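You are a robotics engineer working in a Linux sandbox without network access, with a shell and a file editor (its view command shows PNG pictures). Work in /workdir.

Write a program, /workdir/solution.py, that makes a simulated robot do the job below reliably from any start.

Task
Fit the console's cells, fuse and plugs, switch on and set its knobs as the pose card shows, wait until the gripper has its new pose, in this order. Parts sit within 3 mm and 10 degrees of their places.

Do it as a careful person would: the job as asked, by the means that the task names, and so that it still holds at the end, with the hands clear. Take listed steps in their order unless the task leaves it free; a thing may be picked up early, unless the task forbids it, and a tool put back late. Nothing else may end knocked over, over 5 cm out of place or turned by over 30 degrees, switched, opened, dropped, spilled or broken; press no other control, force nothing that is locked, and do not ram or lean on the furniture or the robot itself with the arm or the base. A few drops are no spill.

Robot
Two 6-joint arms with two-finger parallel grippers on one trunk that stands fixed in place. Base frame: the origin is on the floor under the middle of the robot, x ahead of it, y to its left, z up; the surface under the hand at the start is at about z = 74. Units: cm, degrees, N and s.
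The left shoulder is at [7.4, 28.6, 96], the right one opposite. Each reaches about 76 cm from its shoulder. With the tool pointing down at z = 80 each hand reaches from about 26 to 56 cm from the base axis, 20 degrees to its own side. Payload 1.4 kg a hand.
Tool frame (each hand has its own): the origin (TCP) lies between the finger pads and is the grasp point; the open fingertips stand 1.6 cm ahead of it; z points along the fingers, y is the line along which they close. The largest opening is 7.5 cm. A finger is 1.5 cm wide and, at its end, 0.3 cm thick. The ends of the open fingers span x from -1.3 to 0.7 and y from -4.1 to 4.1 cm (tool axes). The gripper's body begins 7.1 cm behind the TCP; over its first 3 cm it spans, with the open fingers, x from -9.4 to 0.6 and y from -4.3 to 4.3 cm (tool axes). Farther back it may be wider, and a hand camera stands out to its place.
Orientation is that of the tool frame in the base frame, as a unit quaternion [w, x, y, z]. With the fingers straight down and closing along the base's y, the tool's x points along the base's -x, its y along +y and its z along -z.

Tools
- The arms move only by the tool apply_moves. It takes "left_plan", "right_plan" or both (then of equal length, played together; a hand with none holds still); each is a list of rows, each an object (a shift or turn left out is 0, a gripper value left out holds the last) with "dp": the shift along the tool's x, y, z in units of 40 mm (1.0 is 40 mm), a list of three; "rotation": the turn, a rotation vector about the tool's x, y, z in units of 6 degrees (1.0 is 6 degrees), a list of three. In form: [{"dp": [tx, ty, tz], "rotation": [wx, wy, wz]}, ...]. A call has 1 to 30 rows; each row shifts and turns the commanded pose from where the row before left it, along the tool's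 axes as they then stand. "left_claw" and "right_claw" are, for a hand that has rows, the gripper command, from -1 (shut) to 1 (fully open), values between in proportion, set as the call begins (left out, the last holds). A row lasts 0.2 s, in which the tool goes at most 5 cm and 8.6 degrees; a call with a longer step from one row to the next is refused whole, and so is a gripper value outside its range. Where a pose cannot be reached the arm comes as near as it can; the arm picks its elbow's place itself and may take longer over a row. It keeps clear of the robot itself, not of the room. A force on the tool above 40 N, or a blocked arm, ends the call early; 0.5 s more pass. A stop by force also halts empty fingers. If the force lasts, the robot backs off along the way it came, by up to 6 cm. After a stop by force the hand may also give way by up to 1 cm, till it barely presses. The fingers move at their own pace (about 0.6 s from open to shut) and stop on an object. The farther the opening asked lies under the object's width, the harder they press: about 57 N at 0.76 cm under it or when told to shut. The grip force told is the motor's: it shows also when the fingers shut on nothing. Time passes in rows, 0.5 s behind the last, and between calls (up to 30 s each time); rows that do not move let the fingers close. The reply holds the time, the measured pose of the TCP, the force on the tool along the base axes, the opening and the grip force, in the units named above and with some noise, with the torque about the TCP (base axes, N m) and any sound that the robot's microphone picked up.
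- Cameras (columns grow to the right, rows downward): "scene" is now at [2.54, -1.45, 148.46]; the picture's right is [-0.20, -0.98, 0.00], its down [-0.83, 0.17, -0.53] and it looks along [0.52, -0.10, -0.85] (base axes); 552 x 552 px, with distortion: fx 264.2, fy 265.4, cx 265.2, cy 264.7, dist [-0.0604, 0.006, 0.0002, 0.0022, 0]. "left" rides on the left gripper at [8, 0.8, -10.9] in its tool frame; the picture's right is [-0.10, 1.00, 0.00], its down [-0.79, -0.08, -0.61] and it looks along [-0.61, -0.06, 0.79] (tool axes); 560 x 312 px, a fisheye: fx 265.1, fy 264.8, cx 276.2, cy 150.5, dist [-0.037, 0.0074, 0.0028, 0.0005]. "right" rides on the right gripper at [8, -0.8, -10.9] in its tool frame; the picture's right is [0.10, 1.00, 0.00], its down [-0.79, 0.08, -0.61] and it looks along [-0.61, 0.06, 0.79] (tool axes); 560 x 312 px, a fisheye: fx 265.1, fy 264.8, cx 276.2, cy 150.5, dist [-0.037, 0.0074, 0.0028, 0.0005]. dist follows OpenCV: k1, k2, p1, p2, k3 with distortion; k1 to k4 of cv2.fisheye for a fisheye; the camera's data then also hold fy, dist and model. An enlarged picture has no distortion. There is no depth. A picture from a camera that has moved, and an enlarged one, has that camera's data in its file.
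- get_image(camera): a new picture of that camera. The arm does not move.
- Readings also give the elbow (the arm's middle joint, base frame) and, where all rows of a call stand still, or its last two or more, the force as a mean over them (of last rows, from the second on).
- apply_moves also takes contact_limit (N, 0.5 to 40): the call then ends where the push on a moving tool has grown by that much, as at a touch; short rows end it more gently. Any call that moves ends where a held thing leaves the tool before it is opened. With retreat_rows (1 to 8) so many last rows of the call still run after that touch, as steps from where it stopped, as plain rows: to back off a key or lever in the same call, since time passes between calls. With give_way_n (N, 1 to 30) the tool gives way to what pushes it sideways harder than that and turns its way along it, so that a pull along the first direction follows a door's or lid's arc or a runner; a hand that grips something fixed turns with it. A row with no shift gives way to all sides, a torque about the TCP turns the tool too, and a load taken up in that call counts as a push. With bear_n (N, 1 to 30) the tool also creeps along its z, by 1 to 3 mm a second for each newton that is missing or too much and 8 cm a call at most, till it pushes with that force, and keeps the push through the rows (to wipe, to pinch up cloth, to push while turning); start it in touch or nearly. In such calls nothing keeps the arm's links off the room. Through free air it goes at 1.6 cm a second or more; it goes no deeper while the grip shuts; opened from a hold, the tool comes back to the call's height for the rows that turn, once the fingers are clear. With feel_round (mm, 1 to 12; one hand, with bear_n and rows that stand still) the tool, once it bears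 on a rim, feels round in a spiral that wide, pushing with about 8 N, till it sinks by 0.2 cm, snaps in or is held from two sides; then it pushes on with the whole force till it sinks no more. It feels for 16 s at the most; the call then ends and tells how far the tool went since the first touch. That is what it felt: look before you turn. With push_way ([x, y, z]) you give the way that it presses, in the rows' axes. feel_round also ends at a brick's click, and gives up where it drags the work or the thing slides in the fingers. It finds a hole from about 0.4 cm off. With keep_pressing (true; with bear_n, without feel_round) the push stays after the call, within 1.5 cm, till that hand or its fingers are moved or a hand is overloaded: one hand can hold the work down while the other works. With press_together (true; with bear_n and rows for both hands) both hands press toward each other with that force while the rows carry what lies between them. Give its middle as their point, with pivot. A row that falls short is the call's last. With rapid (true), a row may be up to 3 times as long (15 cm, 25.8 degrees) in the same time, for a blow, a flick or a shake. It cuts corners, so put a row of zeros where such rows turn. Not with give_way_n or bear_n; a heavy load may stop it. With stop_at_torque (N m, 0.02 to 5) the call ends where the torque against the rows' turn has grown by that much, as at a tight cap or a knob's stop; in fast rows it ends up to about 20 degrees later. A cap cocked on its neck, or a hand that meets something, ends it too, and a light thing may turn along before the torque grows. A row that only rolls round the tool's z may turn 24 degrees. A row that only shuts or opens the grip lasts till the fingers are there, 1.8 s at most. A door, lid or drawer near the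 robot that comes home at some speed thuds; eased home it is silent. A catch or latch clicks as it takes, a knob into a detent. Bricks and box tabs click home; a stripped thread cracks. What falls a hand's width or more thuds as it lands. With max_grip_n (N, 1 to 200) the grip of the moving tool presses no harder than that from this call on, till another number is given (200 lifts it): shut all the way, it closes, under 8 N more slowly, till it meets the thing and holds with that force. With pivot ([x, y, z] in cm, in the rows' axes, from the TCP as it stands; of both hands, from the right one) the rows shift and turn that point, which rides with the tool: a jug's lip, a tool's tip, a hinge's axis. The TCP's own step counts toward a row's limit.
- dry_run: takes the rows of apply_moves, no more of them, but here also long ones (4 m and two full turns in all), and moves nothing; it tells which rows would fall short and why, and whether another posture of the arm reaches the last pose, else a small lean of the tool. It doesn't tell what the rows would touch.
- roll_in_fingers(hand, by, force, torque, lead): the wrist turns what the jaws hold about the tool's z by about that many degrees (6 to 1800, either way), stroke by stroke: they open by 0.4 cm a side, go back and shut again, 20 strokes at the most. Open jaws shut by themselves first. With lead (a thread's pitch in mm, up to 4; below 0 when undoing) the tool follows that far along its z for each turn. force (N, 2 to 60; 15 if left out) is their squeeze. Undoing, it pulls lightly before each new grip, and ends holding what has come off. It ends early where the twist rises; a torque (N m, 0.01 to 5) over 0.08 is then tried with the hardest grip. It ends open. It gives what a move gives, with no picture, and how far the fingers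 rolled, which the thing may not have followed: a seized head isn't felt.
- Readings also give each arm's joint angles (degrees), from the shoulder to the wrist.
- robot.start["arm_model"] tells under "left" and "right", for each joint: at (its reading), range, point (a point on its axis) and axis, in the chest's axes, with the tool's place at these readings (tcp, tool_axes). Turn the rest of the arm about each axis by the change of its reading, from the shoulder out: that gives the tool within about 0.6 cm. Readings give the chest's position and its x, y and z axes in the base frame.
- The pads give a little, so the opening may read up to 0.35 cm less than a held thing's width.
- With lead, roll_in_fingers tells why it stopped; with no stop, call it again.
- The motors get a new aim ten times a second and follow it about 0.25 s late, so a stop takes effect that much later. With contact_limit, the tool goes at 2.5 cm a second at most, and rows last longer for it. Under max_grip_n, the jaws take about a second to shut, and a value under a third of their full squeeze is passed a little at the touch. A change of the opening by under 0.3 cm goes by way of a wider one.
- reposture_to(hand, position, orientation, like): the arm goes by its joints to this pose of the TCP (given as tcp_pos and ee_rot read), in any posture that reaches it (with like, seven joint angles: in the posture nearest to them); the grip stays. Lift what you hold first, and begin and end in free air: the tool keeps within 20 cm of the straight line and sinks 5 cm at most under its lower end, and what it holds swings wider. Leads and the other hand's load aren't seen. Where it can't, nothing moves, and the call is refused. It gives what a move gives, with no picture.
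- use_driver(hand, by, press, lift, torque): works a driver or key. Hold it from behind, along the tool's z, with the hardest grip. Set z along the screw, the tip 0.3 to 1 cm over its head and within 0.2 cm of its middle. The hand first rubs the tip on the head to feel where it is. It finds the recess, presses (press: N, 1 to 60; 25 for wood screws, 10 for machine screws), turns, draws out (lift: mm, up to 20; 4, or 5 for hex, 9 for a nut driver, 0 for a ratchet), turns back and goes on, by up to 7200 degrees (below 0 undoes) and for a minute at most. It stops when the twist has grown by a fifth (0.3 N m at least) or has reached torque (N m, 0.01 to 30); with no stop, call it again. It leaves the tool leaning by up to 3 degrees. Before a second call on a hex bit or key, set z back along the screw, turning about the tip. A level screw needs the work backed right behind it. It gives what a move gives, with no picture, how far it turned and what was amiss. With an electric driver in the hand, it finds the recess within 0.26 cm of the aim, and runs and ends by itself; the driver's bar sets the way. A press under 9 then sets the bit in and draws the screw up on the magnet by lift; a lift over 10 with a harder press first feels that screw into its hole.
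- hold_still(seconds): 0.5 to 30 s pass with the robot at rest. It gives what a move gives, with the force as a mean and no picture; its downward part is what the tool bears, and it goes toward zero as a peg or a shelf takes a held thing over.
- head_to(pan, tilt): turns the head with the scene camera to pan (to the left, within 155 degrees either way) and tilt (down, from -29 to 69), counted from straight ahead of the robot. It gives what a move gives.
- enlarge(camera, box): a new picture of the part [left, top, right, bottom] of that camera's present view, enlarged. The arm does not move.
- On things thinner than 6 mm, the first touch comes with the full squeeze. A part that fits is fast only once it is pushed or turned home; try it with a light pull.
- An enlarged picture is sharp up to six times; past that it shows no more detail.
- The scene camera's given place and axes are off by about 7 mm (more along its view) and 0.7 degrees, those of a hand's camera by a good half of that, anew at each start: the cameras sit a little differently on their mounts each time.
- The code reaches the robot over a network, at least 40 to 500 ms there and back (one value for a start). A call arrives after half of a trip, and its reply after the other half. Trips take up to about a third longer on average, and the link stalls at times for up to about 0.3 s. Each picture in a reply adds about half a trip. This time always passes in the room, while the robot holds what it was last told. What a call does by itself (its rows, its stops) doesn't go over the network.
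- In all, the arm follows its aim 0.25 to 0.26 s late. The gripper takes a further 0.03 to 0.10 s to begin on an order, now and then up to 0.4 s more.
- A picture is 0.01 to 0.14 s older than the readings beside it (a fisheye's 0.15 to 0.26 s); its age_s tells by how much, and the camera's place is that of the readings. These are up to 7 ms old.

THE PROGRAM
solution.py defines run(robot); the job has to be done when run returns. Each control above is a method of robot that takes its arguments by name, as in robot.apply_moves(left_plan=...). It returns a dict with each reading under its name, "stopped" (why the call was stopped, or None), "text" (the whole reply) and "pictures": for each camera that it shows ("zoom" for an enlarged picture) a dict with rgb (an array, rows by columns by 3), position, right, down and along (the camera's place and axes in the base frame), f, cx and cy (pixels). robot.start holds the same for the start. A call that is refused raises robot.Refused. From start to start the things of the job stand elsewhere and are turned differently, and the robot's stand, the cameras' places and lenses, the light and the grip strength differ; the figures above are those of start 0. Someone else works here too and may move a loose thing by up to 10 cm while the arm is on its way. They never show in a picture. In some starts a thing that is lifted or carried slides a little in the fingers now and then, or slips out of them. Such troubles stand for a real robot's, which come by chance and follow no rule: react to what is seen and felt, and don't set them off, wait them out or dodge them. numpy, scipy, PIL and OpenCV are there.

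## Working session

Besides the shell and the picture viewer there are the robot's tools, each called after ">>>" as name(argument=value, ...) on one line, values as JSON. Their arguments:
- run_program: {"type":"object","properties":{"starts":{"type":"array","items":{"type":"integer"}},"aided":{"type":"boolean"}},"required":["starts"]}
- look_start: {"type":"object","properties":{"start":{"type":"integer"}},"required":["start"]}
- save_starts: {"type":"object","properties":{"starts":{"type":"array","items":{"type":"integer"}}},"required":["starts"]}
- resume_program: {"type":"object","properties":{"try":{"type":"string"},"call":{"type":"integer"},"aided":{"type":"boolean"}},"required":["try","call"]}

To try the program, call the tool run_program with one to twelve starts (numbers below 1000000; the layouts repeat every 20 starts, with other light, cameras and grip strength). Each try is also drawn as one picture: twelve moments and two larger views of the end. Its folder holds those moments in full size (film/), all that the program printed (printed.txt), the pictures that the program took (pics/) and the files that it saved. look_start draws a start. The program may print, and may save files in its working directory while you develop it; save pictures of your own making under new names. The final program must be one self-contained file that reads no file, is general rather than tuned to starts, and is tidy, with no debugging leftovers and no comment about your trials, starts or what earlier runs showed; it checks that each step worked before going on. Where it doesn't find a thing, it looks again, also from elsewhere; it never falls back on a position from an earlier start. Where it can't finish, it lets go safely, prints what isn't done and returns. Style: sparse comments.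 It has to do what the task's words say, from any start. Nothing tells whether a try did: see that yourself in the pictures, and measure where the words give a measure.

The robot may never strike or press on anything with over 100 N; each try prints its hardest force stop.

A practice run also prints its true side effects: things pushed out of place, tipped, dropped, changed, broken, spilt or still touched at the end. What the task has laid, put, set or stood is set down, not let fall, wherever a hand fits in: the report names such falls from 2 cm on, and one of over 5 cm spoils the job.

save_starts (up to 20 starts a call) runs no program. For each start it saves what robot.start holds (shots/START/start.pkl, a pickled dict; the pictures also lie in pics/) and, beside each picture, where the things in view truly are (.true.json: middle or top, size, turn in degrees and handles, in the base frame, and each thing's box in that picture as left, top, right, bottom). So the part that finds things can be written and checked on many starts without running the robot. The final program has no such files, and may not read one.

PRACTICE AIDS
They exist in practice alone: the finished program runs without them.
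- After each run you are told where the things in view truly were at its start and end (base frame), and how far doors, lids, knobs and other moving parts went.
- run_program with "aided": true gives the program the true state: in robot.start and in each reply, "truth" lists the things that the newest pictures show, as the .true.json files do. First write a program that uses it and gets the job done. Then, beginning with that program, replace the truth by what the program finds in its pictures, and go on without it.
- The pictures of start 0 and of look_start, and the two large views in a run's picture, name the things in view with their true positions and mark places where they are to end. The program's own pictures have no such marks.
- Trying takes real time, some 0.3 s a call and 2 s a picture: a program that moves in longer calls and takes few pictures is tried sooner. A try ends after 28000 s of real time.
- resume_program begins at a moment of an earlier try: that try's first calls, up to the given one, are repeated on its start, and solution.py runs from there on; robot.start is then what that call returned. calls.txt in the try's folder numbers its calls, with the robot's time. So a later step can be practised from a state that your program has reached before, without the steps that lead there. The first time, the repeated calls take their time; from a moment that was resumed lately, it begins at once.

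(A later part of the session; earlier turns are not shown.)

```bash
cd /workdir && cat src/a_base.py src/b_view.py
```

```text
"""Fit the servo console's cells, fuse and plugs, switch it on and set its knobs as the pose card shows.

Places are kept in the console's frame: x to its right, y away from its front, z up from its face plate (cm).
"""
from contextlib import suppress
from functools import partial
from itertools import product

import cv2
import numpy as np
from numpy.linalg import inv, norm
from scipy.ndimage import gaussian_filter1d
from scipy.optimize import least_squares
from scipy.spatial.transform import Rotation

# ---------------------------------------------------------------- geometry

UP = np.array([0., 0., 1.])


def rot(v):
    return Rotation.from_rotvec(v).as_matrix()


def rotvec(T):
    return Rotation.from_matrix(T[:3, :3]).as_rotvec()


def frame(R=np.eye(3), p=(0, 0, 0)):
    T = np.eye(4)
    T[:3, :3], T[:3, 3] = R, p
    return T


def twist(x):
    return frame(rot(x[3:]), x[:3])


def shift(x=0, y=0, z=0):
    return frame(p=(x, y, z))


def turn(axis, degrees):
    return frame(rot(np.eye(3)['xyz'.index(axis)] * np.radians(degrees)))


def apply(T, points):
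    return np.asarray(points) @ T[:3, :3].T + T[:3, 3]


def heading(v):
    return np.degrees(np.arctan2(v[1], v[0]))


def wrap(degrees):
    return (degrees + 180) % 360 - 180


def gap(A, B):
    """The shift and turn that take pose A to pose B, along the axes they are given in."""
    return np.r_[B[:3, 3] - A[:3, 3], rotvec(B @ inv(A))]


def spread(cm, degrees):
    return np.diag(np.r_[np.ones(3) * cm, np.ones(3) * np.radians(degrees)] ** 2)


def block(centre, size):
    corners = [[x, y, z] for x in (-.5, .5) for y in (-.5, .5) for z in (-.5, .5)]
    return np.array(centre) + np.array(corners) * size


def ring(centre, radius, count=24):
    a = np.linspace(0, 2 * np.pi, count, endpoint=False)
    return np.array(centre) + radius * np.c_[np.cos(a), np.sin(a), 0 * a]


def rod(x0, x1, radius):
    return np.r_[ring((0, 0, x0), radius), ring((0, 0, x1), radius)][:, ::-1]


# ---------------------------------------------------------------- what the things look like

COLOURS = ('red', 'yellow', 'green', 'blue')
HUE = dict(red=0, orange=17, amber=27, yellow=46, green=137, blue=218)
PAINT = dict(red=(.85, .22, .22), yellow=(1, .8, .2), green=(.22, .68, .33), blue=(.2, .42, .9), dark=(.25, .29, .34))

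PLATE = (14.505, 7.205)
MAT_Z = -3.4
KNOBS = {c: (-11.2 + 6 * i, -3.4) for i, c in enumerate(COLOURS)}
KNOB_RADIUS, KNOB_TOP = 1.27, 2.06
DIAL_ZERO, DIAL_STEP = 225, 27
SOCKETS = {c: (-12.2 + 3.4 * i, 4.6) for i, c in enumerate(COLOURS)}
BAYS = ((4.2, 5.4), (4.2, 2.1), (11, 5.4), (11, 2.1))
HOLDER = (-11.8, .8)
SWITCH = (12.2, -3.6)

SOLIDS = ([(c, np.r_[ring((*p, 0), KNOB_RADIUS), ring((*p, KNOB_TOP), KNOB_RADIUS)]) for c, p in KNOBS.items()]
          + [('dark', block((*p, .45), (1.88, 1.36, .9))) for p in SOCKETS.values()]
          + [('dark', block((*p, .7), (5.9, 2.1, 1.4))) for p in BAYS]
          + [('orange', block((*HOLDER, .33), (2.08, .76, .65))), ('red', block((*SWITCH, .4), (1.8, 2.6, .8)))])

# One finger in the tool's axes, y counted outward from its pad.
FINGERTIP = np.array([(.65, .01, 1.6), (.65, .29, 1.6), (-.45, .01, 1.6), (.69, .54, 0), (-1.88, .01, 0)])
FINGER = np.r_[FINGERTIP, [(1.1, 0, -5.5), (1.1, 2.6, -5.5), (-6, 0, -4), (-6, 2.6, -4)]]
PALM = block((-4.4, 0, -9), (10, 11.5, 4.4))
TIP = 1.6


def printed_edges():
    """Points on the edges of the plate's print, their normals toward the white, and the paint behind them."""
    edges = []

    def rectangle(centre, half, counts, paint, side=1):
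        for axis in (0, 1):
            for sign in (-1, 1):
                out, along = sign * np.eye(3)[axis], np.eye(3)[1 - axis]
                for k in np.linspace(-1, 1, counts[1 - axis]) * (half[1 - axis] - .2):
                    edges.append((centre + out * half[axis] + along * k, side * out, PAINT[paint]))

    rectangle((0, 0, -.017), PLATE, (60, 30), 'dark', -1)
    rectangle((*SWITCH, .03), (1.1, 1.5), (6, 8), 'dark')
    for c in COLOURS:
        rectangle((*SOCKETS[c], 0), (1.4, 1.2), (8, 8), c)
        for a in np.radians([DIAL_ZERO - DIAL_STEP * (k + d) for k in range(10) for d in (1 / 3, 2 / 3)]):
            out = np.array([np.cos(a), np.sin(a), 0])
            edges += [((*KNOBS[c], 0) + r * out, s * out, PAINT[c]) for r, s in ((1.803, 1), (1.597, -1))]
    return [np.array(column) for column in zip(*edges)]


PRINT = printed_edges()


class Trouble(Exception):
    pass


# ---------------------------------------------------------------- pictures

def fill(image, points, value):
    cv2.fillConvexPoly(image, cv2.convexHull(np.round(np.clip(points, -5000, 5000) * 8).astype('i4')), value, shift=3)


def ramp(x, low, high):
    return np.clip((x - low) / (high - low), 0, 1)


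def classes(rgb):
    """How much each pixel (white is about 1) belongs to each colour."""
    hue, sat, val = cv2.split(cv2.cvtColor(rgb.astype('f4'), cv2.COLOR_RGB2HSV))
    vivid = ramp(sat, .35, .5) * ramp(val, .1, .16)
    found = {c: ramp(np.abs(wrap(hue - a)) / (22 if a > 90 else 10), 1.5, .5) * vivid for c, a in HUE.items()}
    found['white'] = ramp(sat, .3, .2) * ramp(val, .35, .6)
    found['dark'] = ramp(val, .45, .3) * ramp(sat, .55, .45)
    return found


def darkness(rgb):
    return -2 * np.log(rgb.min(-1) + .04)


class View:
    """An enlarged picture. Its pose T takes the console's frame to the camera's."""

    def __init__(self, picture, cast=np.ones(3, 'f4')):
        self.rgb, self.cast = cv2.GaussianBlur(picture['rgb'].astype('f4'), (0, 0), .7) / cast, cast
        self.rgb /= np.percentile(self.rgb.min(2), 97) + 1
        self.f, self.centre = picture['f'], np.array([picture['cx'], picture['cy']]) - .5
        axes = np.c_[picture['right'], picture['down'], picture['along']]
        self.told = frame(Rotation.from_matrix(axes).as_matrix(), picture['position'])
        self.size = np.array(self.rgb.shape[1::-1])
        self.hidden = np.zeros(self.rgb.shape[:2], 'u1')
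        self.T = None

    def project(self, T, points):
        p = apply(T, points)
        return p[..., :2] / np.maximum(p[..., 2:], .5) * self.f + self.centre

    def sample(self, pixels, image=None):
        x, y = np.moveaxis(pixels.astype('f4'), -1, 0)
        return cv2.remap(self.rgb if image is None else image, x, y, cv2.INTER_LINEAR, borderMode=cv2.BORDER_REPLICATE)

    def cover(self, T, solids, margin=2):
        mask = np.zeros_like(self.hidden)
        for solid in solids:
            if apply(T, solid)[:, 2].min() > 1:
                fill(mask, self.project(T, solid), 1)
        return cv2.dilate(mask, np.ones((2 * margin + 1,) * 2, 'u1'))

    def shows(self, pixels, mask=0):
        grid = np.atleast_3d(pixels.T).T
        free = self.sample(grid, self.hidden | mask).reshape(pixels.shape[:-1]) == 0
        return free & (pixels > 3).all(-1) & (pixels < self.size - 4).all(-1)

    def frames(self, T):
        return 5 < T[2, 3] < 30 and (np.abs(self.project(T, (0, 0, 0)) - self.size / 2) < self.size * .55).all()

    def from_above(self, T, half, step):
        """The plane z = 0 of frame T as a map (columns along x, rows along y), and where it is in view."""
        x, y = np.meshgrid(*[np.arange(-round(h / step), round(h / step) + 1) * step for h in half])
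        pixels = self.project(T, np.dstack([x, y, 0 * x]))
        blur = step * self.f / max(T[2, 3], 5) / 2.5
        return self.sample(pixels, cv2.GaussianBlur(self.rgb, (0, 0), blur)), self.shows(pixels)

    def balance(self):
        """Take the plate for white."""
        rgb, seen = self.from_above(self.T, PLATE, .25)
        rgb = rgb[seen & (rgb.min(2) > .7 * rgb.max(2))]
        if len(rgb) > 200 and np.percentile(rgb.mean(1), 70) > .6:
            white = np.median(rgb[rgb.sum(1) >= np.percentile(rgb.sum(1), 70)], 0)
            self.rgb, self.cast = self.rgb / white, self.cast * white / white.mean()


class Fit:
    """Refines x in the pose A @ twist(x) @ B, from the prior (x, cov), on the edges that find() gives."""

    def __init__(self, view, find, A, B, cov, reaches, x=np.zeros(6), start=None):
        prior, mean = inv(cov), x
        x = mean if start is None else start
        for reach in reaches:
            points, normals, seen, self.tried = find(view, A @ twist(x) @ B, reach)
            for cut in (reach, reach / 2, max(reach / 4, .7)):
                middle = apply(twist(x) @ B, points)
                p = apply(A, middle)
                miss = ((seen - view.project(A, middle)) * normals).sum(1)
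                d = np.c_[normals, -(normals * p[:, :2]).sum(1) / p[:, 2]] * (view.f / p[:, 2:]) @ A[:3, :3]
                J = np.c_[d, np.cross(middle - x[:3], d)]
                weight = 2 / (1 + (miss / cut) ** 2) ** 2
                self.cov = inv(prior + J.T @ (J * weight[:, None]))
                x = x + self.cov @ (J.T @ (weight * miss) - prior @ (x - mean))
        self.x, self.T = x, A @ twist(x) @ B
        self.hits = int((np.abs(miss) < 1.2).sum())
        self.share = self.hits / max(self.tried, 1)


def steepest(score, slope, steps):
    """Where each row of slope peaks near the best of score."""
    rows = np.arange(len(score))
    j = np.clip(score.argmax(1), 3, score.shape[1] - 4)
    best = score[rows, j]
    j = j + np.array([slope[rows, j + d] for d in range(-2, 3)]).argmax(0) - 2
    left, mid, right = (slope[rows, j + d] for d in (-1, 0, 1))
    return steps[j] + .5 * np.clip(.5 * (left - right) / np.minimum(left - 2 * mid + right, -1e-6), -1, 1), best


NO_EDGES = np.zeros((0, 3)), np.zeros((0, 2)), np.zeros((0, 2)), 0


def print_edges(view, T, reach):
    points, outward, paint = PRINT
    at = view.project(T, points)
    normals = (view.project(T, points + .01 * np.cross(outward, UP)) - at)[:, ::-1] * (1, -1)
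    normals /= norm(normals, axis=1, keepdims=True) + 1e-9
    scale = ((view.project(T, points + .01 * outward) - at) * normals).sum(1) * 100
    normals *= np.sign(scale)[:, None]
    ok = view.shows(at, view.cover(T, [s for _, s in SOLIDS])) & (apply(T, points)[:, 2] > 2) & (np.abs(scale) > 7)
    if not ok.any():
        return NO_EDGES
    points, normals, at, paint = points[ok], normals[ok], at[ok], paint[ok, None]
    steps = np.arange(-reach - 3, reach + 3.1, .5)
    line = view.sample(at[:, None] + steps[:, None] * normals[:, None]) + .03
    white = line[:, 8:]
    got, want = np.log(line[:, :-8] / white), np.log(paint)
    alike = (got * want).sum(2) / (norm(got, axis=2) * norm(want, axis=2) + 1e-6)
    neutral = np.exp(-(np.log(white.max(2) / white.min(2)) / .5) ** 2)
    slope = ((line[:, 6:-2] - line[:, 2:-6]) * (1 - paint)).sum(2) / ((1 - paint) ** 2).sum(2)
    slope /= white.mean(2).max(1, keepdims=True)
    offset, score = steepest(slope * ramp(alike, .8, .92) * neutral, slope, steps[4:-4])
    ok = score > .12
    return points[ok], normals[ok], (at + offset[:, None] * normals)[ok], len(ok)


def contour(view, T, solid):
    """Points along the outline of a convex solid, and their outward normals in the picture."""
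    at = view.project(T, solid)
    hull = cv2.convexHull(at.astype('f4'), returnPoints=False)[:, 0]
    hull = np.r_[hull, hull[0]]
    sides = np.diff(at[hull], axis=0)
    run = np.r_[0, np.cumsum(norm(sides, axis=1))]
    marks = np.arange(1, run[-1], max(2, run[-1] / 120))
    side = np.searchsorted(run, marks) - 1
    return np.array([np.interp(marks, run, c) for c in solid[hull].T]).T, sides[side, ::-1] * (1, -1) / np.diff(run)[side, None]


def locate(view, T, reach, points, normals, member, keep=True):
    """Where, near these points, the pixels that member() knows come to an end."""
    at = view.project(T, points)
    ok = view.shows(at) & keep if len(at) else []
    if not np.any(ok):
        return NO_EDGES
    points, normals, at = points[ok], normals[ok], at[ok]
    span = 4 + int(view.f / 400)
    steps = np.arange(-2 * reach - span - 2, 2 * reach + span + 2.1) / 2
    line = view.sample(at[:, None] + steps[:, None] * normals[:, None])
    inside, outside = line[:, :-2 * span], line[:, 2 * span:]
    slope = norm(line[:, span + 2:2 - span] - line[:, span - 2:-2 - span], axis=2)
    drop = np.clip(member(inside) - member(outside), 0, 1)
    offset, score = steepest(slope * drop ** 2 / (inside + outside + .05).mean(2), slope, steps[span:-span])
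    ok = score > .04
    return points[ok], normals[ok], (at + offset[:, None] * normals)[ok], len(ok)


def joined(edges):
    *columns, tried = zip(*edges)
    return (*map(np.concatenate, columns), sum(tried))


def draw_console(project, shape, names, T):
    """A label picture of the console as T and project() show it."""
    labels = np.full(shape, -1, 'f4')
    flat = [('white', block((x, 0, 0), (1, 2 * PLATE[1], 0))) for x in np.linspace(-14, 14, 30)]
    flat += [(c, block((*p, 0), (2.8, 2.4, 0))) for c, p in SOCKETS.items()]
    for colour, solid in flat + sorted(SOLIDS, key=lambda s: -norm(apply(T, s[1]).mean(0))):
        if apply(T, solid)[:, 2].min() > 1:
            fill(labels, project(solid), names.index(colour))
    return [(labels == i).astype('f4') for i in range(len(names))]


def evidence(rgb, seen):
    found = classes(rgb)
    del found['amber']
    layers = np.array([m * seen * dict(white=.3, dark=.15).get(c, 1) for c, m in found.items()], 'f4')
    return list(found), 1.5 * layers - .5 * layers[:-1].sum(0)


def match_console(view, T):
    """Where the console lies when T may be some degrees off, as an edge finder of matched points."""
    k = 7
    pad = int(.16 * view.f / k)
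    small = [cv2.resize(i.astype('f4'), tuple(view.size // k), interpolation=cv2.INTER_AREA) for i in (view.rgb, 1 - view.hidden)]
    names, layers = evidence(*small)
    size = view.size // k + 2 * pad
    model = draw_console(lambda p: (view.project(T, p) + .5) / k - .5 + pad, size[::-1], names, T)
    best = -np.inf, None, None
    for angle in (-6, -3, 0, 3, 6):
        for scale in (.86, .93, 1, 1.07, 1.15):
            warp = cv2.getRotationMatrix2D(tuple(size / 2), angle, scale)
            score = sum(cv2.matchTemplate(cv2.warpAffine(m, warp, tuple(size)), seen, cv2.TM_CCORR)
                        for m, seen in zip(model, layers)) / scale ** .5
            _, top, _, corner = cv2.minMaxLoc(score)
            if top > best[0]:
                best = top, warp, corner
    _, warp, corner = best
    points = np.array([(x, y, .5) for x in range(-14, 15, 2) for y in range(-7, 8, 2)])
    at = view.project(T, points)
    ok = (at > -20).all(1) & (at < view.size + 20).all(1) & (apply(T, points)[:, 2] > 2)
    seen = (((at[ok] + .5) / k - .5 + pad) @ warp[:, :2].T + warp[:, 2] - corner + .5) * k - .5
    edges = np.r_[points[ok], points[ok]], np.repeat(np.eye(2), ok.sum(), 0) / 20, np.r_[seen, seen], 1
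    return lambda *_: edges


def track_console(view, A, B, cov, x=np.zeros(6), landmarks=()):
    """The fit of the console's print, and of the parts known to stand round it, in a view; or None."""
    def find(view, T, reach):
        found = [print_edges(view, T, reach)]
        for part in landmarks:
            if view.frames(T @ part.T):
                points, normals, seen, tried = part.edges(view, T @ part.T, reach, landmarks)
                found.append((apply(part.T, points), normals * .6, seen, tried))
        return joined(found)

    reaches = 14, 10, 6, 4, 2, 2
    fit = Fit(view, find, A, B, cov, reaches, x)
    if fit.share < .75:
        rough = Fit(view, match_console(view, A @ twist(x) @ B), A, B, cov + spread(.5, 2), (20, 20), x)
        others = [Fit(view, find, A, B, cov, reaches, x, rough.x), Fit(view, find, A, B, cov, (36, 24) + reaches, x)]
        fit = max([fit] + others, key=lambda f: f.hits * (1.2 if f is fit else 1))
    if fit.hits >= 25 and fit.share > .6:
        return fit
    return track_console(view, A, B, cov, x) if landmarks else None


def search_console(view, height):
    """Likely poses of the console in the base frame, best first, from a wide view of the table."""
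    step, middle, half = .5, np.array([45, 0, height]), (45, 65)
    names, layers = evidence(*view.from_above(inv(view.told) @ frame(p=middle), half, step))
    found = []
    for angle in range(0, 360, 5):
        R = turn('z', angle)
        model = draw_console(lambda p: apply(R, p)[:, :2] / step + 33, (67, 67), names, shift(z=99) @ turn('x', 180))
        score = sum(cv2.matchTemplate(seen, m, cv2.TM_CCORR) for m, seen in zip(model, layers))
        for _ in range(2):
            _, top, _, corner = cv2.minMaxLoc(score)
            found.append((top, frame(R[:3, :3], middle + [*(np.add(corner, 33) * step - half), 0])))
            cv2.circle(score, corner, 24, -1e6, -1)
    poses = []
    for _, T in sorted(found, key=lambda f: -f[0]):
        if all(norm(T[:3, 3] - other[:3, 3]) > 10 for other in poses):
            poses.append(T)
    return poses[:4]
```

```bash
cd /workdir && cat src/c_parts.py
```

```text
# ---------------------------------------------------------------- loose parts

# How a part may lie otherwise than thought: on the table, and between the fingers.
STANDING = np.diag([.4, .4, .003, 2e-4, 2e-4, .2]) ** 2
SLIDING = np.diag([.003, .003, .3, 2e-4, 2e-4, 2e-4]) ** 2


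def tint(colour):
    """A measure of how much pixels are of one colour, also under a sheen."""
    hue, strict, full = dict(green=(108, .7, .2), blue=(218, .7, .2)).get(colour, (HUE[colour] + 3, 1.5, .33))
    phase = np.radians(hue - np.array([0, 120, 240]))

    def member(rgb):
        logs = np.log(rgb + .03) / 1.5 ** .5
        return ramp(logs @ np.cos(phase) - strict * np.abs(logs @ np.sin(phase)), .03, full)
    return member


def rounded(centre, size, r):
    return np.concatenate([block(centre, np.array(size) - 2 * r * np.array(cut))
                           for cut in ((0, 1, 1), (1, 0, 1), (1, 1, 0), (.42, .42, .42))])


def crosses(eye, points, corners):
    """Which lines from eye to points pass through the upright box round corners."""
    ends = (np.array([corners.min(0) - .1, corners.max(0) + .1])[:, None] - eye) / (points - eye + 1e-9)
    return np.maximum(ends.min(0).max(1), 0) < np.minimum(ends.max(0).min(1), 1)


class Part:
    """A loose part at the pose T.

    On its stand it is at the height rest. Over its seat it meets the rim at the height entry, and is in line below sunk.
    """

    def __init__(self, name, colour, T):
        self.name, self.T, self.member, self.astray = name, T, tint(colour), False

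    def recheck(self, view, T, cov, tolerance, others=()):
        """The pose T in the camera's frame, or one near it that fits clearly better; and the share of edges that fit."""
        def matches(T):
            points, normals, seen, tried = self.edges(view, T, tolerance + 1, others)
            return (np.abs(((seen - view.project(T, points)) * normals).sum(1)) < tolerance).sum(), max(tried, 1)

        other = self.fit(view, T, cov, .8, others).T
        (old, tried), (new, retried) = matches(T), matches(other)
        log('    recheck', self.name, old, tried, new, retried, gap(np.eye(4), inv(T) @ other) * (1, 1, 1, 57, 57, 57))  # DBG
        return (other, new / retried) if new > 1.2 * old + 5 and new > .55 * retried else (T, old / tried)

    def fills(self, view, seat):
        """Whether a view shows its colour all over the place that it would take in a seat."""
        inside = view.cover(view.T @ seat, [self.coloured], 0) > view.hidden
        return (self.member(view.rgb[inside]) > .5).sum() > .75 * inside.sum()

    def fit(self, view, T, cov, reach=.5, others=()):
        """Its outline in a view, near the pose T in the camera's frame."""
        first = max(4, int(reach * view.f / T[2, 3]))
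        return Fit(view, lambda *args: self.edges(*args, others), T, np.eye(4), cov, (first, first // 2, 3, 2))

    def edges(self, view, T, reach, others=()):
        found = []
        for points, normals, member, keep in self.lines(view, T):
            for other in others:
                if other is not self and norm(other.T[:3, 3] - self.T[:3, 3]) < 10:
                    between = inv(other.T) @ self.T
                    keep = keep & ~crosses((between @ inv(T))[:3, 3], apply(between, points), other.shape)
            found.append(locate(view, T, reach, points, normals, member, keep))
        return joined(found)

    def lines(self, view, T):
        return [(*contour(view, T, self.shape), self.member, True)]


class Cell(Part):
    """Origin in its middle, x toward its orange end."""
    thickness, rest, entry, sunk = 1.4, -2.3, 1.15, .8
    flat, band = MAT_Z + .7, .85
    shape, coloured = rod(-2.49, 2.36, .695), rod(band, 2.36, .695)
    solids, posts = [shape], block((0, 0, -.2), (3.8, 1.9, 0))

    def __init__(self, T):
        super().__init__('cell', 'orange', T)

    def grips(self, lean):
        """Close to the console, a lean lifts the fingers' sloping backs clear of it."""
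        least = 12 if self.astray and on_console(self.T, 6) else 0
        return [grip_pose((0, 0, -.35), azimuth, lean) for azimuth in (180, 0) if least <= lean < 25]

    def lines(self, view, T):
        """The outline of the wrapper and the rims of its orange band; the end faces are mirrors."""
        points, normals = contour(view, T, self.shape)
        x, eye = points[:, 0], inv(T)[:3, 3]
        lines = [(points, normals, self.member, (x > self.band + .1) & (x < 2.3)), (points, normals, darkness, x < self.band - .1)]
        a = np.arctan2(eye[2], eye[1]) + np.linspace(-.9, .9, 20)
        for end, way in ((self.band, -1), (2.36, 1)):
            rim = np.c_[end + 0 * a, .695 * np.cos(a), .695 * np.sin(a)]
            at = view.project(T, rim)
            across = np.gradient(at, axis=0)[:, ::-1] * (1, -1)
            across *= np.sign(((view.project(T, rim + (way * .1, 0, 0)) - at) * across).sum(1))[:, None]
            lines.append((rim, across / (norm(across, axis=1, keepdims=True) + 1e-9), self.member, True))
        return lines


class Plug(Part):
    """Origin at the tip of its nose, z up its body, y toward its lead."""
    thickness, rest, entry, sunk = 1.2, -3.3, .8, .68
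    shape = coloured = rounded((0, 0, 1.785), (1.585, 1.19, 2.01), .09)
    solids = [shape, block((0, 0, .4), (1.2, .7, .8)), block((0, 1.1, 2), (.6, 1, .6))]

    def __init__(self, colour, T):
        super().__init__(colour + ' plug', colour, T)

    def grips(self, lean):
        """The fingertips end just above the boot of the lead."""
        return [grip_pose((0, 0, 1.99), azimuth, lean) @ shift(x=-.1, z=-.44) for azimuth in (180, 0)]


class Fuse(Part):
    """Origin at the tips of its blades, x along it."""
    thickness, rest, entry, sunk = 1.9, -3.35, .6, .65
    shape = coloured = rounded((0, 0, 1.225), (1.9, .46, 1.34), .05)
    solids = [shape, block((0, 0, .3), (1.4, .1, .6))]

    def __init__(self, T):
        super().__init__('fuse', 'amber', T)

    def grips(self, lean):
        return [grip_pose((0, 0, 1.2), azimuth, lean) @ shift(x=-.1) for azimuth in (90, 270)]


class FallenFuse(Part):
    """The fuse on its side. Origin in the middle of its body, x away from its blades."""
    thickness, flat = Fuse.thickness, MAT_Z + .23
    upright = shift(x=-1.225) @ turn('y', 90) @ turn('z', -90)
    shape = coloured = apply(upright, Fuse.shape)
    solids = [shape, apply(upright, Fuse.solids[1])]

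    def __init__(self, T):
        super().__init__('fuse', 'amber', T)

    def grips(self, lean):
        """The fingertips' lower corner is just above the mat."""
        return [grip_pose((0, 0, .55 * np.sin(np.radians(abs(lean)))), azimuth, lean) @ shift(x=-.1) for azimuth in (0, 180)]

    def face(self, view):
        """Turns its frame so that the blades lie on the side where something hides the mat."""
        def tone(x, y):
            patch = np.dstack(np.meshgrid(x + np.linspace(-.08, .08, 3), y + np.linspace(-.12, .12, 5), 0))
            return np.log(view.sample(view.project(view.T @ self.T, patch)) + .02).mean((0, 1))

        def odd(x):
            difference = (tone(x, .45) + tone(x, -.45) - tone(1.6 * x, .45) - tone(1.6 * x, -.45)) / 2
            return norm(difference - .8 * difference.mean())

        log('face', odd(-1.08), odd(1.08))  # DBG
        if odd(1.08) > odd(-1.08):
            self.T = self.T @ turn('z', 180)


class TableMap:
    """The table round the console from above, at one height."""
    STEP, HALF = .2, (36, 24)

    def __init__(self, view, z):
        rgb, seen = view.from_above(view.T @ shift(z=z), self.HALF, self.STEP)
        self.z, self.layers = z, {c: m * seen for c, m in classes(rgb).items()}

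    def place(self, pixel, angle=0):
        return shift(*(np.array(pixel) * self.STEP - self.HALF), self.z) @ turn('z', angle)

    def blobs(self, colour, least, most):
        """The middles of patches of a colour whose area lies between least and most (cm2)."""
        mask = cv2.morphologyEx((self.layers[colour] > .5).astype('u1'), cv2.MORPH_OPEN, np.ones((3, 3), 'u1'))
        _, _, stats, middles = cv2.connectedComponentsWithStats(mask)
        return [self.place(m) for m, area in zip(middles[1:], stats[1:, 4] * self.STEP ** 2) if least < area < most]

    def cells(self):
        """Poses at which an orange end and a dark body lie in a row, best first."""
        size, best, angles = 41, 0, 0
        for angle in range(0, 360, 10):
            def patch(x0, x1, width):
                image = np.zeros((size, size), 'f4')
                fill(image, apply(turn('z', angle), block(((x0 + x1) / 2, 0, 0), (x1 - x0, width, 0)))[:, :2] / self.STEP + size // 2, 1)
                return image

            def share(layer, kernel):
                return cv2.filter2D(layer.astype('f4'), -1, kernel / kernel.sum())

            orange, dark = self.layers['orange'], self.layers['dark']
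            around = share(np.maximum(orange, dark), patch(-3.3, 3.3, 2.8) - patch(-2.8, 2.8, 1.8))
            score = np.minimum(share(orange, patch(1, 2.3, 1)), share(dark, patch(-2.3, .6, 1)) + .2) - around / 2
            angles, best = np.where(score > best, angle, angles), np.maximum(score, best)
        found = []
        while best.max() > .7:
            pixel = cv2.minMaxLoc(best)[3]
            found.append(self.place(pixel, angles[pixel[::-1]]))
            cv2.circle(best, pixel, 10, 0, -1)
        return found


def on_console(T, margin=1):
    return (np.abs(T[:2, 3]) < np.add(PLATE, margin)).all()


def find_parts(view):
    """The loose parts that a view of the table shows beside the console, each with how well its outline fits."""
    guesses = [Cell(T) for T in TableMap(view, Cell.rest).cells()]
    table = TableMap(view, Plug.rest + 1.8)
    guesses += [Plug(c, T @ shift(z=-1.8)) for c in COLOURS for T in table.blobs(c, 1.5, 6)]
    guesses += [Fuse(T @ shift(z=-1.2)) for T in TableMap(view, Fuse.rest + 1.2).blobs('amber', .8, 3.5)]
    guesses += [FallenFuse(T) for T in TableMap(view, FallenFuse.flat).blobs('amber', 1.8, 4.5)]
    found = []
    for part in guesses:
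        if on_console(part.T) or any(isinstance(p, Cell) and norm(gap(p.T, part.T)[:2]) < 2.6 for p, _ in found):
            continue
        tries = [shift(y=y) for y in (0, -.3, .3)] if isinstance(part, Cell) else [turn('z', a) for a in (0, -45, 45, 90)]
        fit = max((part.fit(view, view.T @ part.T @ T, STANDING) for T in tries), key=lambda f: f.share)
        part.T = inv(view.T) @ fit.T
        if not isinstance(part, Cell) and part.T[0, 0] < 0:
            part.T = part.T @ turn('z', 180)
        if fit.share > .55:
            found.append((part, fit.share + .15 * isinstance(part, FallenFuse)))
    return found


# ---------------------------------------------------------------- dials

def pointer(view, colour, place):
    """The dial value that a disc's pointer shows, or None. place() takes points of the unit disc to pixels."""
    def sample(points):
        pixels = place(np.dstack([points.real, points.imag]))
        return view.sample(pixels), view.shows(pixels)

    def contrast(rgb):
        return (ground - rgb).sum(2) if colour == 'yellow' else rgb.min(2) - ground.min()

    rgb, seen = sample(np.outer(np.exp(1j * np.radians(np.arange(360))), np.linspace(.35, .8, 10)))
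    if seen.mean() < .6 or np.median(tint(colour)(rgb[seen])) < .5:
        return None
    ground = np.median(rgb[seen], 0)
    odd = gaussian_filter1d(np.median(contrast(rgb) * seen, 1), 4, mode='wrap')
    angle = odd.argmax()
    if odd[angle] < max(.06, 2 * odd[np.abs(wrap(np.arange(360) - angle)) > 35].max()):
        return None
    along, across = np.linspace(.2, .72, 14), np.linspace(-.25, .25, 41)
    rgb, seen = sample((along[:, None] + 1j * across) * np.exp(1j * np.radians(angle)))
    bar = contrast(rgb)
    bar = np.maximum(bar - .5 * bar.max(1, keepdims=True), 1e-9)
    angle += np.degrees(np.arctan(np.polyfit(along, bar @ across / bar.sum(1), 1)[0]))
    return (wrap(90 - angle) + DIAL_ZERO - 90) / DIAL_STEP if seen.all() else None


def dial(view, colour):
    top = view.T @ shift(*KNOBS[colour], KNOB_TOP)
    return pointer(view, colour, lambda p: view.project(top, KNOB_RADIUS * np.dstack([p, 0 * p[..., 0]])))


def disc_rows(view, least):
    """Rows of four like discs in the knobs' colours, the largest first. Each disc is its middle and its spread."""
    layers, discs = classes(view.rgb), {}
    for colour in COLOURS:
        discs[colour] = []
        for border in cv2.findContours((layers[colour] > .5).astype('u1'), cv2.RETR_EXTERNAL, cv2.CHAIN_APPROX_NONE)[0]:
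            m = cv2.moments(cv2.convexHull(border))
            if m['m00'] > least and cv2.contourArea(border) > .6 * m['m00']:
                discs[colour].append((np.array([m['m10'], m['m01']]) / m['m00'],
                                      np.array([[m['mu20'], m['mu11']], [m['mu11'], m['mu02']]]) / m['m00']))
    rows = []
    for row in product(*discs.values()):
        steps = np.diff([middle for middle, _ in row], axis=0)
        sizes = [np.linalg.det(s) ** .25 * 4 for _, s in row]
        pitch = norm(steps.mean(0))
        if np.abs(steps - steps.mean(0)).max() < .2 * pitch and .3 * pitch < min(sizes) and max(sizes) < 1.5 * min(sizes):
            rows.append((pitch, row))
    return [row for _, row in sorted(rows, key=lambda r: -r[0])]


def read_discs(view, row):
    """The values of a row of printed dials; each is made round again, with the row as its level."""
    level, values = row[-1][0] - row[0][0], {}
    for colour, (middle, scatter) in zip(COLOURS, row):
        shape = 2 * np.linalg.cholesky(scatter)
        x, y = np.linalg.solve(shape, level)
        axes = shape @ np.array([[x, y], [y, -x]]) / np.hypot(x, y)
        values[colour] = pointer(view, colour, lambda p: p @ axes.T + middle)
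    return values
```

```bash
cd /workdir && cat src/d_hand.py
```

```text
# ---------------------------------------------------------------- arms

class Chain:
    """The kinematics of one arm, in the base frame."""

    def __init__(self, model, chest):
        self.joints = np.flatnonzero(norm(model['axis'], axis=1) > .5)
        axes = np.array(model['axis'])[self.joints]
        self.axes = axes / norm(axes, axis=1, keepdims=True)
        self.points = np.array(model['point'])[self.joints] + chest
        self.zero = np.radians(model['at'])[self.joints]
        self.low, self.high = np.radians(model['range'])[self.joints].T + np.radians([[3], [-3]])
        self.tool = frame(Rotation.from_matrix(np.transpose(model['tool_axes'])).as_matrix(), model['tcp'] + chest)

    def forward(self, q):
        """The tool's pose and Jacobian."""
        T, axes, points = np.eye(4), [], []
        for axis, point, R in zip(self.axes, self.points, rot(self.axes * (q - self.zero)[:, None])):
            axes.append(T[:3, :3] @ axis)
            points.append(apply(T, point))
            T = T @ frame(R, point - R @ point)
        T = T @ self.tool
        return T, np.c_[np.cross(axes, T[:3, 3] - points), axes].T

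    def solve(self, T, q, stiff=20, bent=35):
        """The joint angles nearest to pose T, and by how much they miss it (a radian counts as stiff cm).

        The elbow stays bent by so many degrees: nearly straight, the arm follows poorly.
        """
        weight, low = np.repeat([1, stiff], 3), self.low.copy()
        low[2] = np.radians(bent)
        results = []
        for start in [q] + [np.radians([20, 50, 60, 60, 90, wrist]) for wrist in (-90, 90)]:
            fit = least_squares(lambda q: gap(T, self.forward(q)[0]) * weight, np.clip(start, low, self.high),
                                lambda q: self.forward(q)[1] * weight[:, None], (low, self.high), ftol=1e-3, xtol=1e-5, max_nfev=40)
            results.append((fit.x, norm(fit.fun)))
            if norm(fit.fun) < 1e-2:
                break
        return min(results, key=lambda r: round(r[1], 1))


def grip_pose(tip, azimuth, lean=0):
    """The tool's pose with its fingertips at tip, its camera looking toward azimuth, and leaning that way."""
    return shift(*tip) @ turn('z', azimuth) @ turn('y', 180 - lean) @ shift(z=-TIP)


class Hand:
    """One arm. A Kalman filter learns from its camera how far the true pose lies from the reading."""

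    VIEW = [156, 0, 396, 240]
    FRICTION = np.radians([.24, .76, .52, .36, .28, .36])
    PLAY = np.radians([.12, 0, 0, 0, .04, .08])
    LEAST = np.radians([.04, 1.2, .1, .1, .35, .5])
    STIFFNESS = np.array([8000, 8000, 8000, 1000, 1000, 1000])

    def __init__(self, robot, side, landmarks):
        self.robot, self.side, self.landmarks = robot, side, landmarks
        self.chain = Chain(robot.start['arm_model'][side], np.array(robot.start['chest position']))
        self.console = np.eye(4)
        self.q, self.play = self.chain.zero, np.zeros(6)
        self.state, self.cov = np.zeros(33), np.eye(33)
        self.read(robot.start)
        self.command = self.reading
        camera = robot.start['pictures'][side]
        self.mount = inv(View(camera).told) @ self.reading
        self.part, self.held, self.heard, self.cast = None, np.eye(4), '', np.ones(3, 'f4')
        self.state[12:18] = self.PLAY / np.radians(.12)

    def read(self, reply):
        w, *xyz = reply[self.side + '_ee_rot']
        self.reading = frame(Rotation.from_quat([*xyz, w]).as_matrix(), reply[self.side + '_tcp_pos'])
        self.width = reply[self.side + '_grip_width']
        self.force, self.reply = self.console[:3, :3].T @ reply.get(self.side + '_mean force', reply[self.side + '_force']), reply
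        q = np.radians(reply[self.side + '_joint angles'])[self.chain.joints]
        self.play = np.clip(self.play + (q - self.q) / np.radians(.2), -1, 1)
        kept = self.memory(q)
        self.state, self.cov = kept * self.state, np.outer(kept, kept) * self.cov + np.diag(1 - kept ** 2)
        self.q = q

    def memory(self, q):
        """The last six states are local: they fade as the arm moves."""
        return np.r_[np.ones(27), np.full(6, np.exp(-norm(q - self.q) / .5))]

    def causes(self, q, play):
        """The tool's error per unit of each state: joint offsets, sag, gear play, stand, tool, local rest."""
        T, J = self.chain.forward(q)
        back = T[:3, :3].T
        per_degree = np.r_[back @ J[:3], back @ J[3:]] * np.radians(1)
        return np.c_[per_degree * 2, per_degree * J[2] / 40, per_degree * play * .12, np.r_[back, 0 * back] * .7,
                     spread(.3, .5) ** .5, spread(.15, .3) ** .5]

    @property
    def pose(self):
        return inv(self.console) @ self.reading @ inv(twist(self.causes(self.q, self.play) @ self.state))

    def joints_for(self, pose, stiff=20):
        q = self.q
        for _ in range(2):
            error = self.causes(q, np.zeros(6)) @ (self.memory(q) * self.state)
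            q, miss = self.chain.solve(self.console @ pose @ twist(error), q, stiff)
        return q, miss

    def fingers(self, shape=FINGER):
        return [(shape + (0, self.width / 2, 0)) * (1, s, 1) for s in (1, -1)]

    def picture(self):
        view = View(self.robot.enlarge(camera=self.side, box=self.VIEW)['pictures']['zoom'], self.cast)
        view.hidden = view.cover(self.mount, self.fingers() + [PALM], 4)
        return view

    def look(self):
        """A picture, used to correct the pose where it shows enough of the console."""
        view = self.picture()
        gripper = view.hidden
        if self.part:
            view.hidden = gripper | view.cover(self.mount @ self.held, self.part.solids, 8)
        causes = self.causes(self.q, self.play)
        error, cov = causes @ self.state, causes @ self.cov @ causes.T + spread(.02, .03)
        fit = track_console(view, self.mount, inv(self.reading) @ self.console, cov, error, self.landmarks)
        view.hidden = gripper
        log('    nofit') if not fit else 0  # DBG
        if fit:
            gain = self.cov @ causes.T @ inv(cov)
            self.state = self.state + gain @ (fit.x - error)
            self.cov = self.cov - gain @ cov @ gain.T + gain @ fit.cov @ gain.T
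        view.T = fit.T if fit else self.mount @ inv(self.pose)
        view.balance()
        self.cast = view.cast
        keep(self, view)  # DBG
        return view

    def inspect(self, view):
        """Follows the held part if it has slid down in the fingers."""
        view.hidden = view.cover(self.mount, [finger + (0, side * .2, 0) for finger, side in zip(self.fingers(), (1, -1))], 0)
        self.held = inv(self.mount) @ self.part.recheck(view, self.mount @ self.held, SLIDING, 5)[0]

    def send(self, poses, opening=None, **options):
        """Plays commanded poses (base frame, as read); tells why it was stopped, or None."""
        if opening is not None:
            options[self.side + '_claw'] = float(np.clip(opening / 3.75 - 1, -1, 1))
        for first in range(0, len(poses), 30):
            rows, last = [], self.command
            for pose in poses[first:first + 30]:
                step, last = inv(last) @ pose, pose
                rows.append({'dp': (step[:3, 3] / 4).tolist(), 'rotation': (np.degrees(rotvec(step)) / 6).tolist()})
            self.read(self.robot.apply_moves(**{self.side + '_plan': rows}, **options))
            self.heard += ''.join(line for line in self.reply['text'].splitlines() if line.startswith('heard'))
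            self.command = self.reading if self.reply['stopped'] else last
            if self.part and self.width < self.part.thickness - .45:
                name, self.part = self.part.name, None
                raise Trouble('the %s has slipped out of the fingers' % name)
            if self.reply['stopped']:
                return self.reply['stopped']

    def joints(self, T):
        return self.chain.solve(T, self.q, bent=5)[0]

    def drive(self, goals, pace=2.5, rest=0, **options):
        """Commands joint angles in turn, at pace cm a row."""
        q, path = self.joints(self.command), []
        for goal in goals:
            distance = norm(self.chain.forward(goal)[0][:3, 3] - self.chain.forward(q)[0][:3, 3])
            count = 1 + int(max(distance / pace, np.degrees(np.abs(goal - q).max()) / 4, np.degrees(norm(goal - q)) / 5))
            path += [self.chain.forward(q + (goal - q) * k / count)[0] for k in range(1, count + 1)]
            q = goal
        return self.send(path + path[-1:] * rest, **options)

    def reckon(self, way):
        """In free air the joints trail the command by their friction; any more shows that the command lies elsewhere."""
        if norm(self.force) < 4.5 and not self.reply['stopped']:
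            aim = self.joints(self.command)
            lag = aim - self.joints(self.reading)
            odd = lag - np.where(way, way * self.FRICTION, np.clip(lag, -1.5 * self.FRICTION, 1.5 * self.FRICTION))
            self.command = self.chain.forward(aim - .4 * odd)[0]
            log('    odd', np.degrees(odd)) if np.abs(odd).max() > .015 else 0  # DBG

    def go(self, *poses, **options):
        """Goes through poses by the joints, aiming past the last by what friction holds back."""
        goals = [self.joints_for(p, 3)[0] for p in poses]
        last = goals[-1] - ([self.q] + goals)[-2]
        goals[-1] = goals[-1] + np.clip(last, -self.FRICTION, self.FRICTION)
        stopped = self.drive(goals, **options)
        self.reckon(0 * last)
        return stopped

    def bend(self, poses):
        """The least bend of the elbow at these poses, in degrees; 0 if one of them is out of reach."""
        least = 180
        for T in poses:
            q, miss = self.joints_for(T)
            if miss > .05:
                return 0
            least = min(least, np.degrees(q[2]))
        return least

    def travel(self, pose, **options):
        """Goes to a pose over everything that stands on the console, with a look before it comes down."""
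        def lifted(T):
            return shift(z=max(0, (7 if self.part else 5.5) - apply(T, (0, 0, TIP))[2])) @ T

        path = [lifted(self.pose), lifted(pose)]
        halfway = inv(self.console) @ self.chain.forward(np.mean([self.joints_for(T, 3)[0] for T in path], 0))[0]
        if norm(gap(halfway, lifted(halfway))) > 2:
            log('    dip', gap(halfway, lifted(halfway))[2])  # DBG
            path.insert(1, lifted(halfway))
        stopped = self.go(*path, **options)
        view = self.look()
        if stopped or norm(gap(pose, lifted(pose))) > .01 and self.go(pose):
            raise Trouble('the %s arm was stopped on its way' % self.side)
        return view

    def rise(self, height):
        self.go(shift(z=height / 2) @ self.pose, shift(z=height) @ self.pose)

    def park(self):
        raised = frame(self.reading[:3, :3], (*self.reading[:2, 3], max(90, self.reading[2, 3])))
        aside = frame(np.diag([-1, 1, -1]), (27, 31, 98) if self.side == 'left' else (31, -42, 98))
        self.drive([self.chain.solve(T, self.q, 3)[0] for T in (raised, aside)])

    def grip(self, opening, force=200):
        self.send([self.command] * 2, opening, max_grip_n=force)

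    def release(self, room=1):
        self.press(0)
        self.grip(self.width + room)
        self.part = None
        self.rise(3)

    def miss(self, target):
        return gap(self.pose @ self.held, target)

    def jacobian(self, q):
        J = self.chain.forward(q)[1]
        J[:3] += np.cross(J[3:].T, self.reading[:3, :3] @ self.held[:3, 3]).T
        return np.kron(np.eye(2), self.console[:3, :3].T) @ J

    def nudge(self, step, gain=1):
        """A small step of the frame held. Joints with little to do stay stuck; the others are led past their friction."""
        q = self.joints(self.reading)
        weight = 1 / np.r_[.05, .05, .08, np.radians([.8, .8, 1])]
        J, free = self.jacobian(q) * weight[:, None], np.ones(6, bool)
        change = np.linalg.lstsq(J, step * weight, rcond=None)[0]
        for joint in (1, 4, 5, 0, 2, 3):
            if abs(change[joint]) < self.LEAST[joint]:
                free[joint] = False
                change = np.linalg.lstsq(J * free, step * weight, rcond=None)[0]
        change *= min(1, .1 / (np.abs(change).max() + 1e-9))
        way = np.sign(change) * free
        lead = gain * (change + way * self.FRICTION) + np.abs(way) * (way - self.play) * self.PLAY
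        lead = np.where(free, lead, (self.joints(self.command) - q) * .3)
        self.drive([q + lead], .4)
        log('    nudge', np.degrees(change * free), 'err', np.degrees(self.joints(self.reading) - q - change), 'F', self.force)  # DBG
        self.reckon(way)

    def press(self, force):
        """Pushes straight down at the frame held, by asking of each soft joint its share of the force."""
        q = self.joints(self.reading)
        bend = -force * self.jacobian(q)[2] / self.STIFFNESS
        self.drive([q + bend + .5 * np.clip(bend, -self.FRICTION, self.FRICTION)], 1, rest=2)

    def guide(self, target, within, watch=lambda view: None, leeway=0):
        """Lowers the frame held to target by sight, staying above it till it is in line.

        watch() may give a new target; the height may be off by leeway more. Steps shrink while they overshoot.
        """
        gain, step = 1, np.zeros(3)
        for count in range(16):
            update = watch(self.look())
            target = target if update is None else update
            miss = self.miss(target)
            log('  guide', miss[:3], np.degrees(miss[3:]), round(gain, 2))  # DBG
            gain = max(.5, .75 * gain) if miss[:3] @ step < -.5 * step @ step else min(1, 1.15 * gain)
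            miss[2] -= np.clip(miss[2], -leeway, leeway)
            slack = 1 + count / 12
            if max(norm(miss[:2]), abs(miss[2])) < within * slack and np.degrees(norm(miss[3:])) < 2 * slack:
                return
            if norm(self.force) > 8 or self.joints_for(target @ inv(self.held))[1] > 1:
                break
            miss[2] += max(-.4 * miss[2] * (miss[2] < -.7), min(norm(miss[:2]) - .25, 1.5), 0)
            self.nudge(miss, gain)
            step = miss[:3]
        raise Trouble('the %s hand does not come to its place' % self.side)

    def calibrate(self):
        """Finds where the camera sits from how it sees the open fingertips."""
        self.grip(7.5)
        view = self.picture()
        view.hidden[:] = 0

        def find(view, T, reach):
            outlines = [contour(view, T, tip) for tip in self.fingers(FINGERTIP)]
            return joined(locate(view, T, reach, points, normals, darkness, points[:, 2] > .1) for points, normals in outlines)

        fit = Fit(view, find, self.mount, np.eye(4), spread(.3, .3), (30, 12, 6, 3, 2))
        log('calibrate', fit.x[:3], np.degrees(fit.x[3:]), fit.share)  # DBG
        if fit.share > .75:
            self.mount = fit.T
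        return fit.share > .75
```

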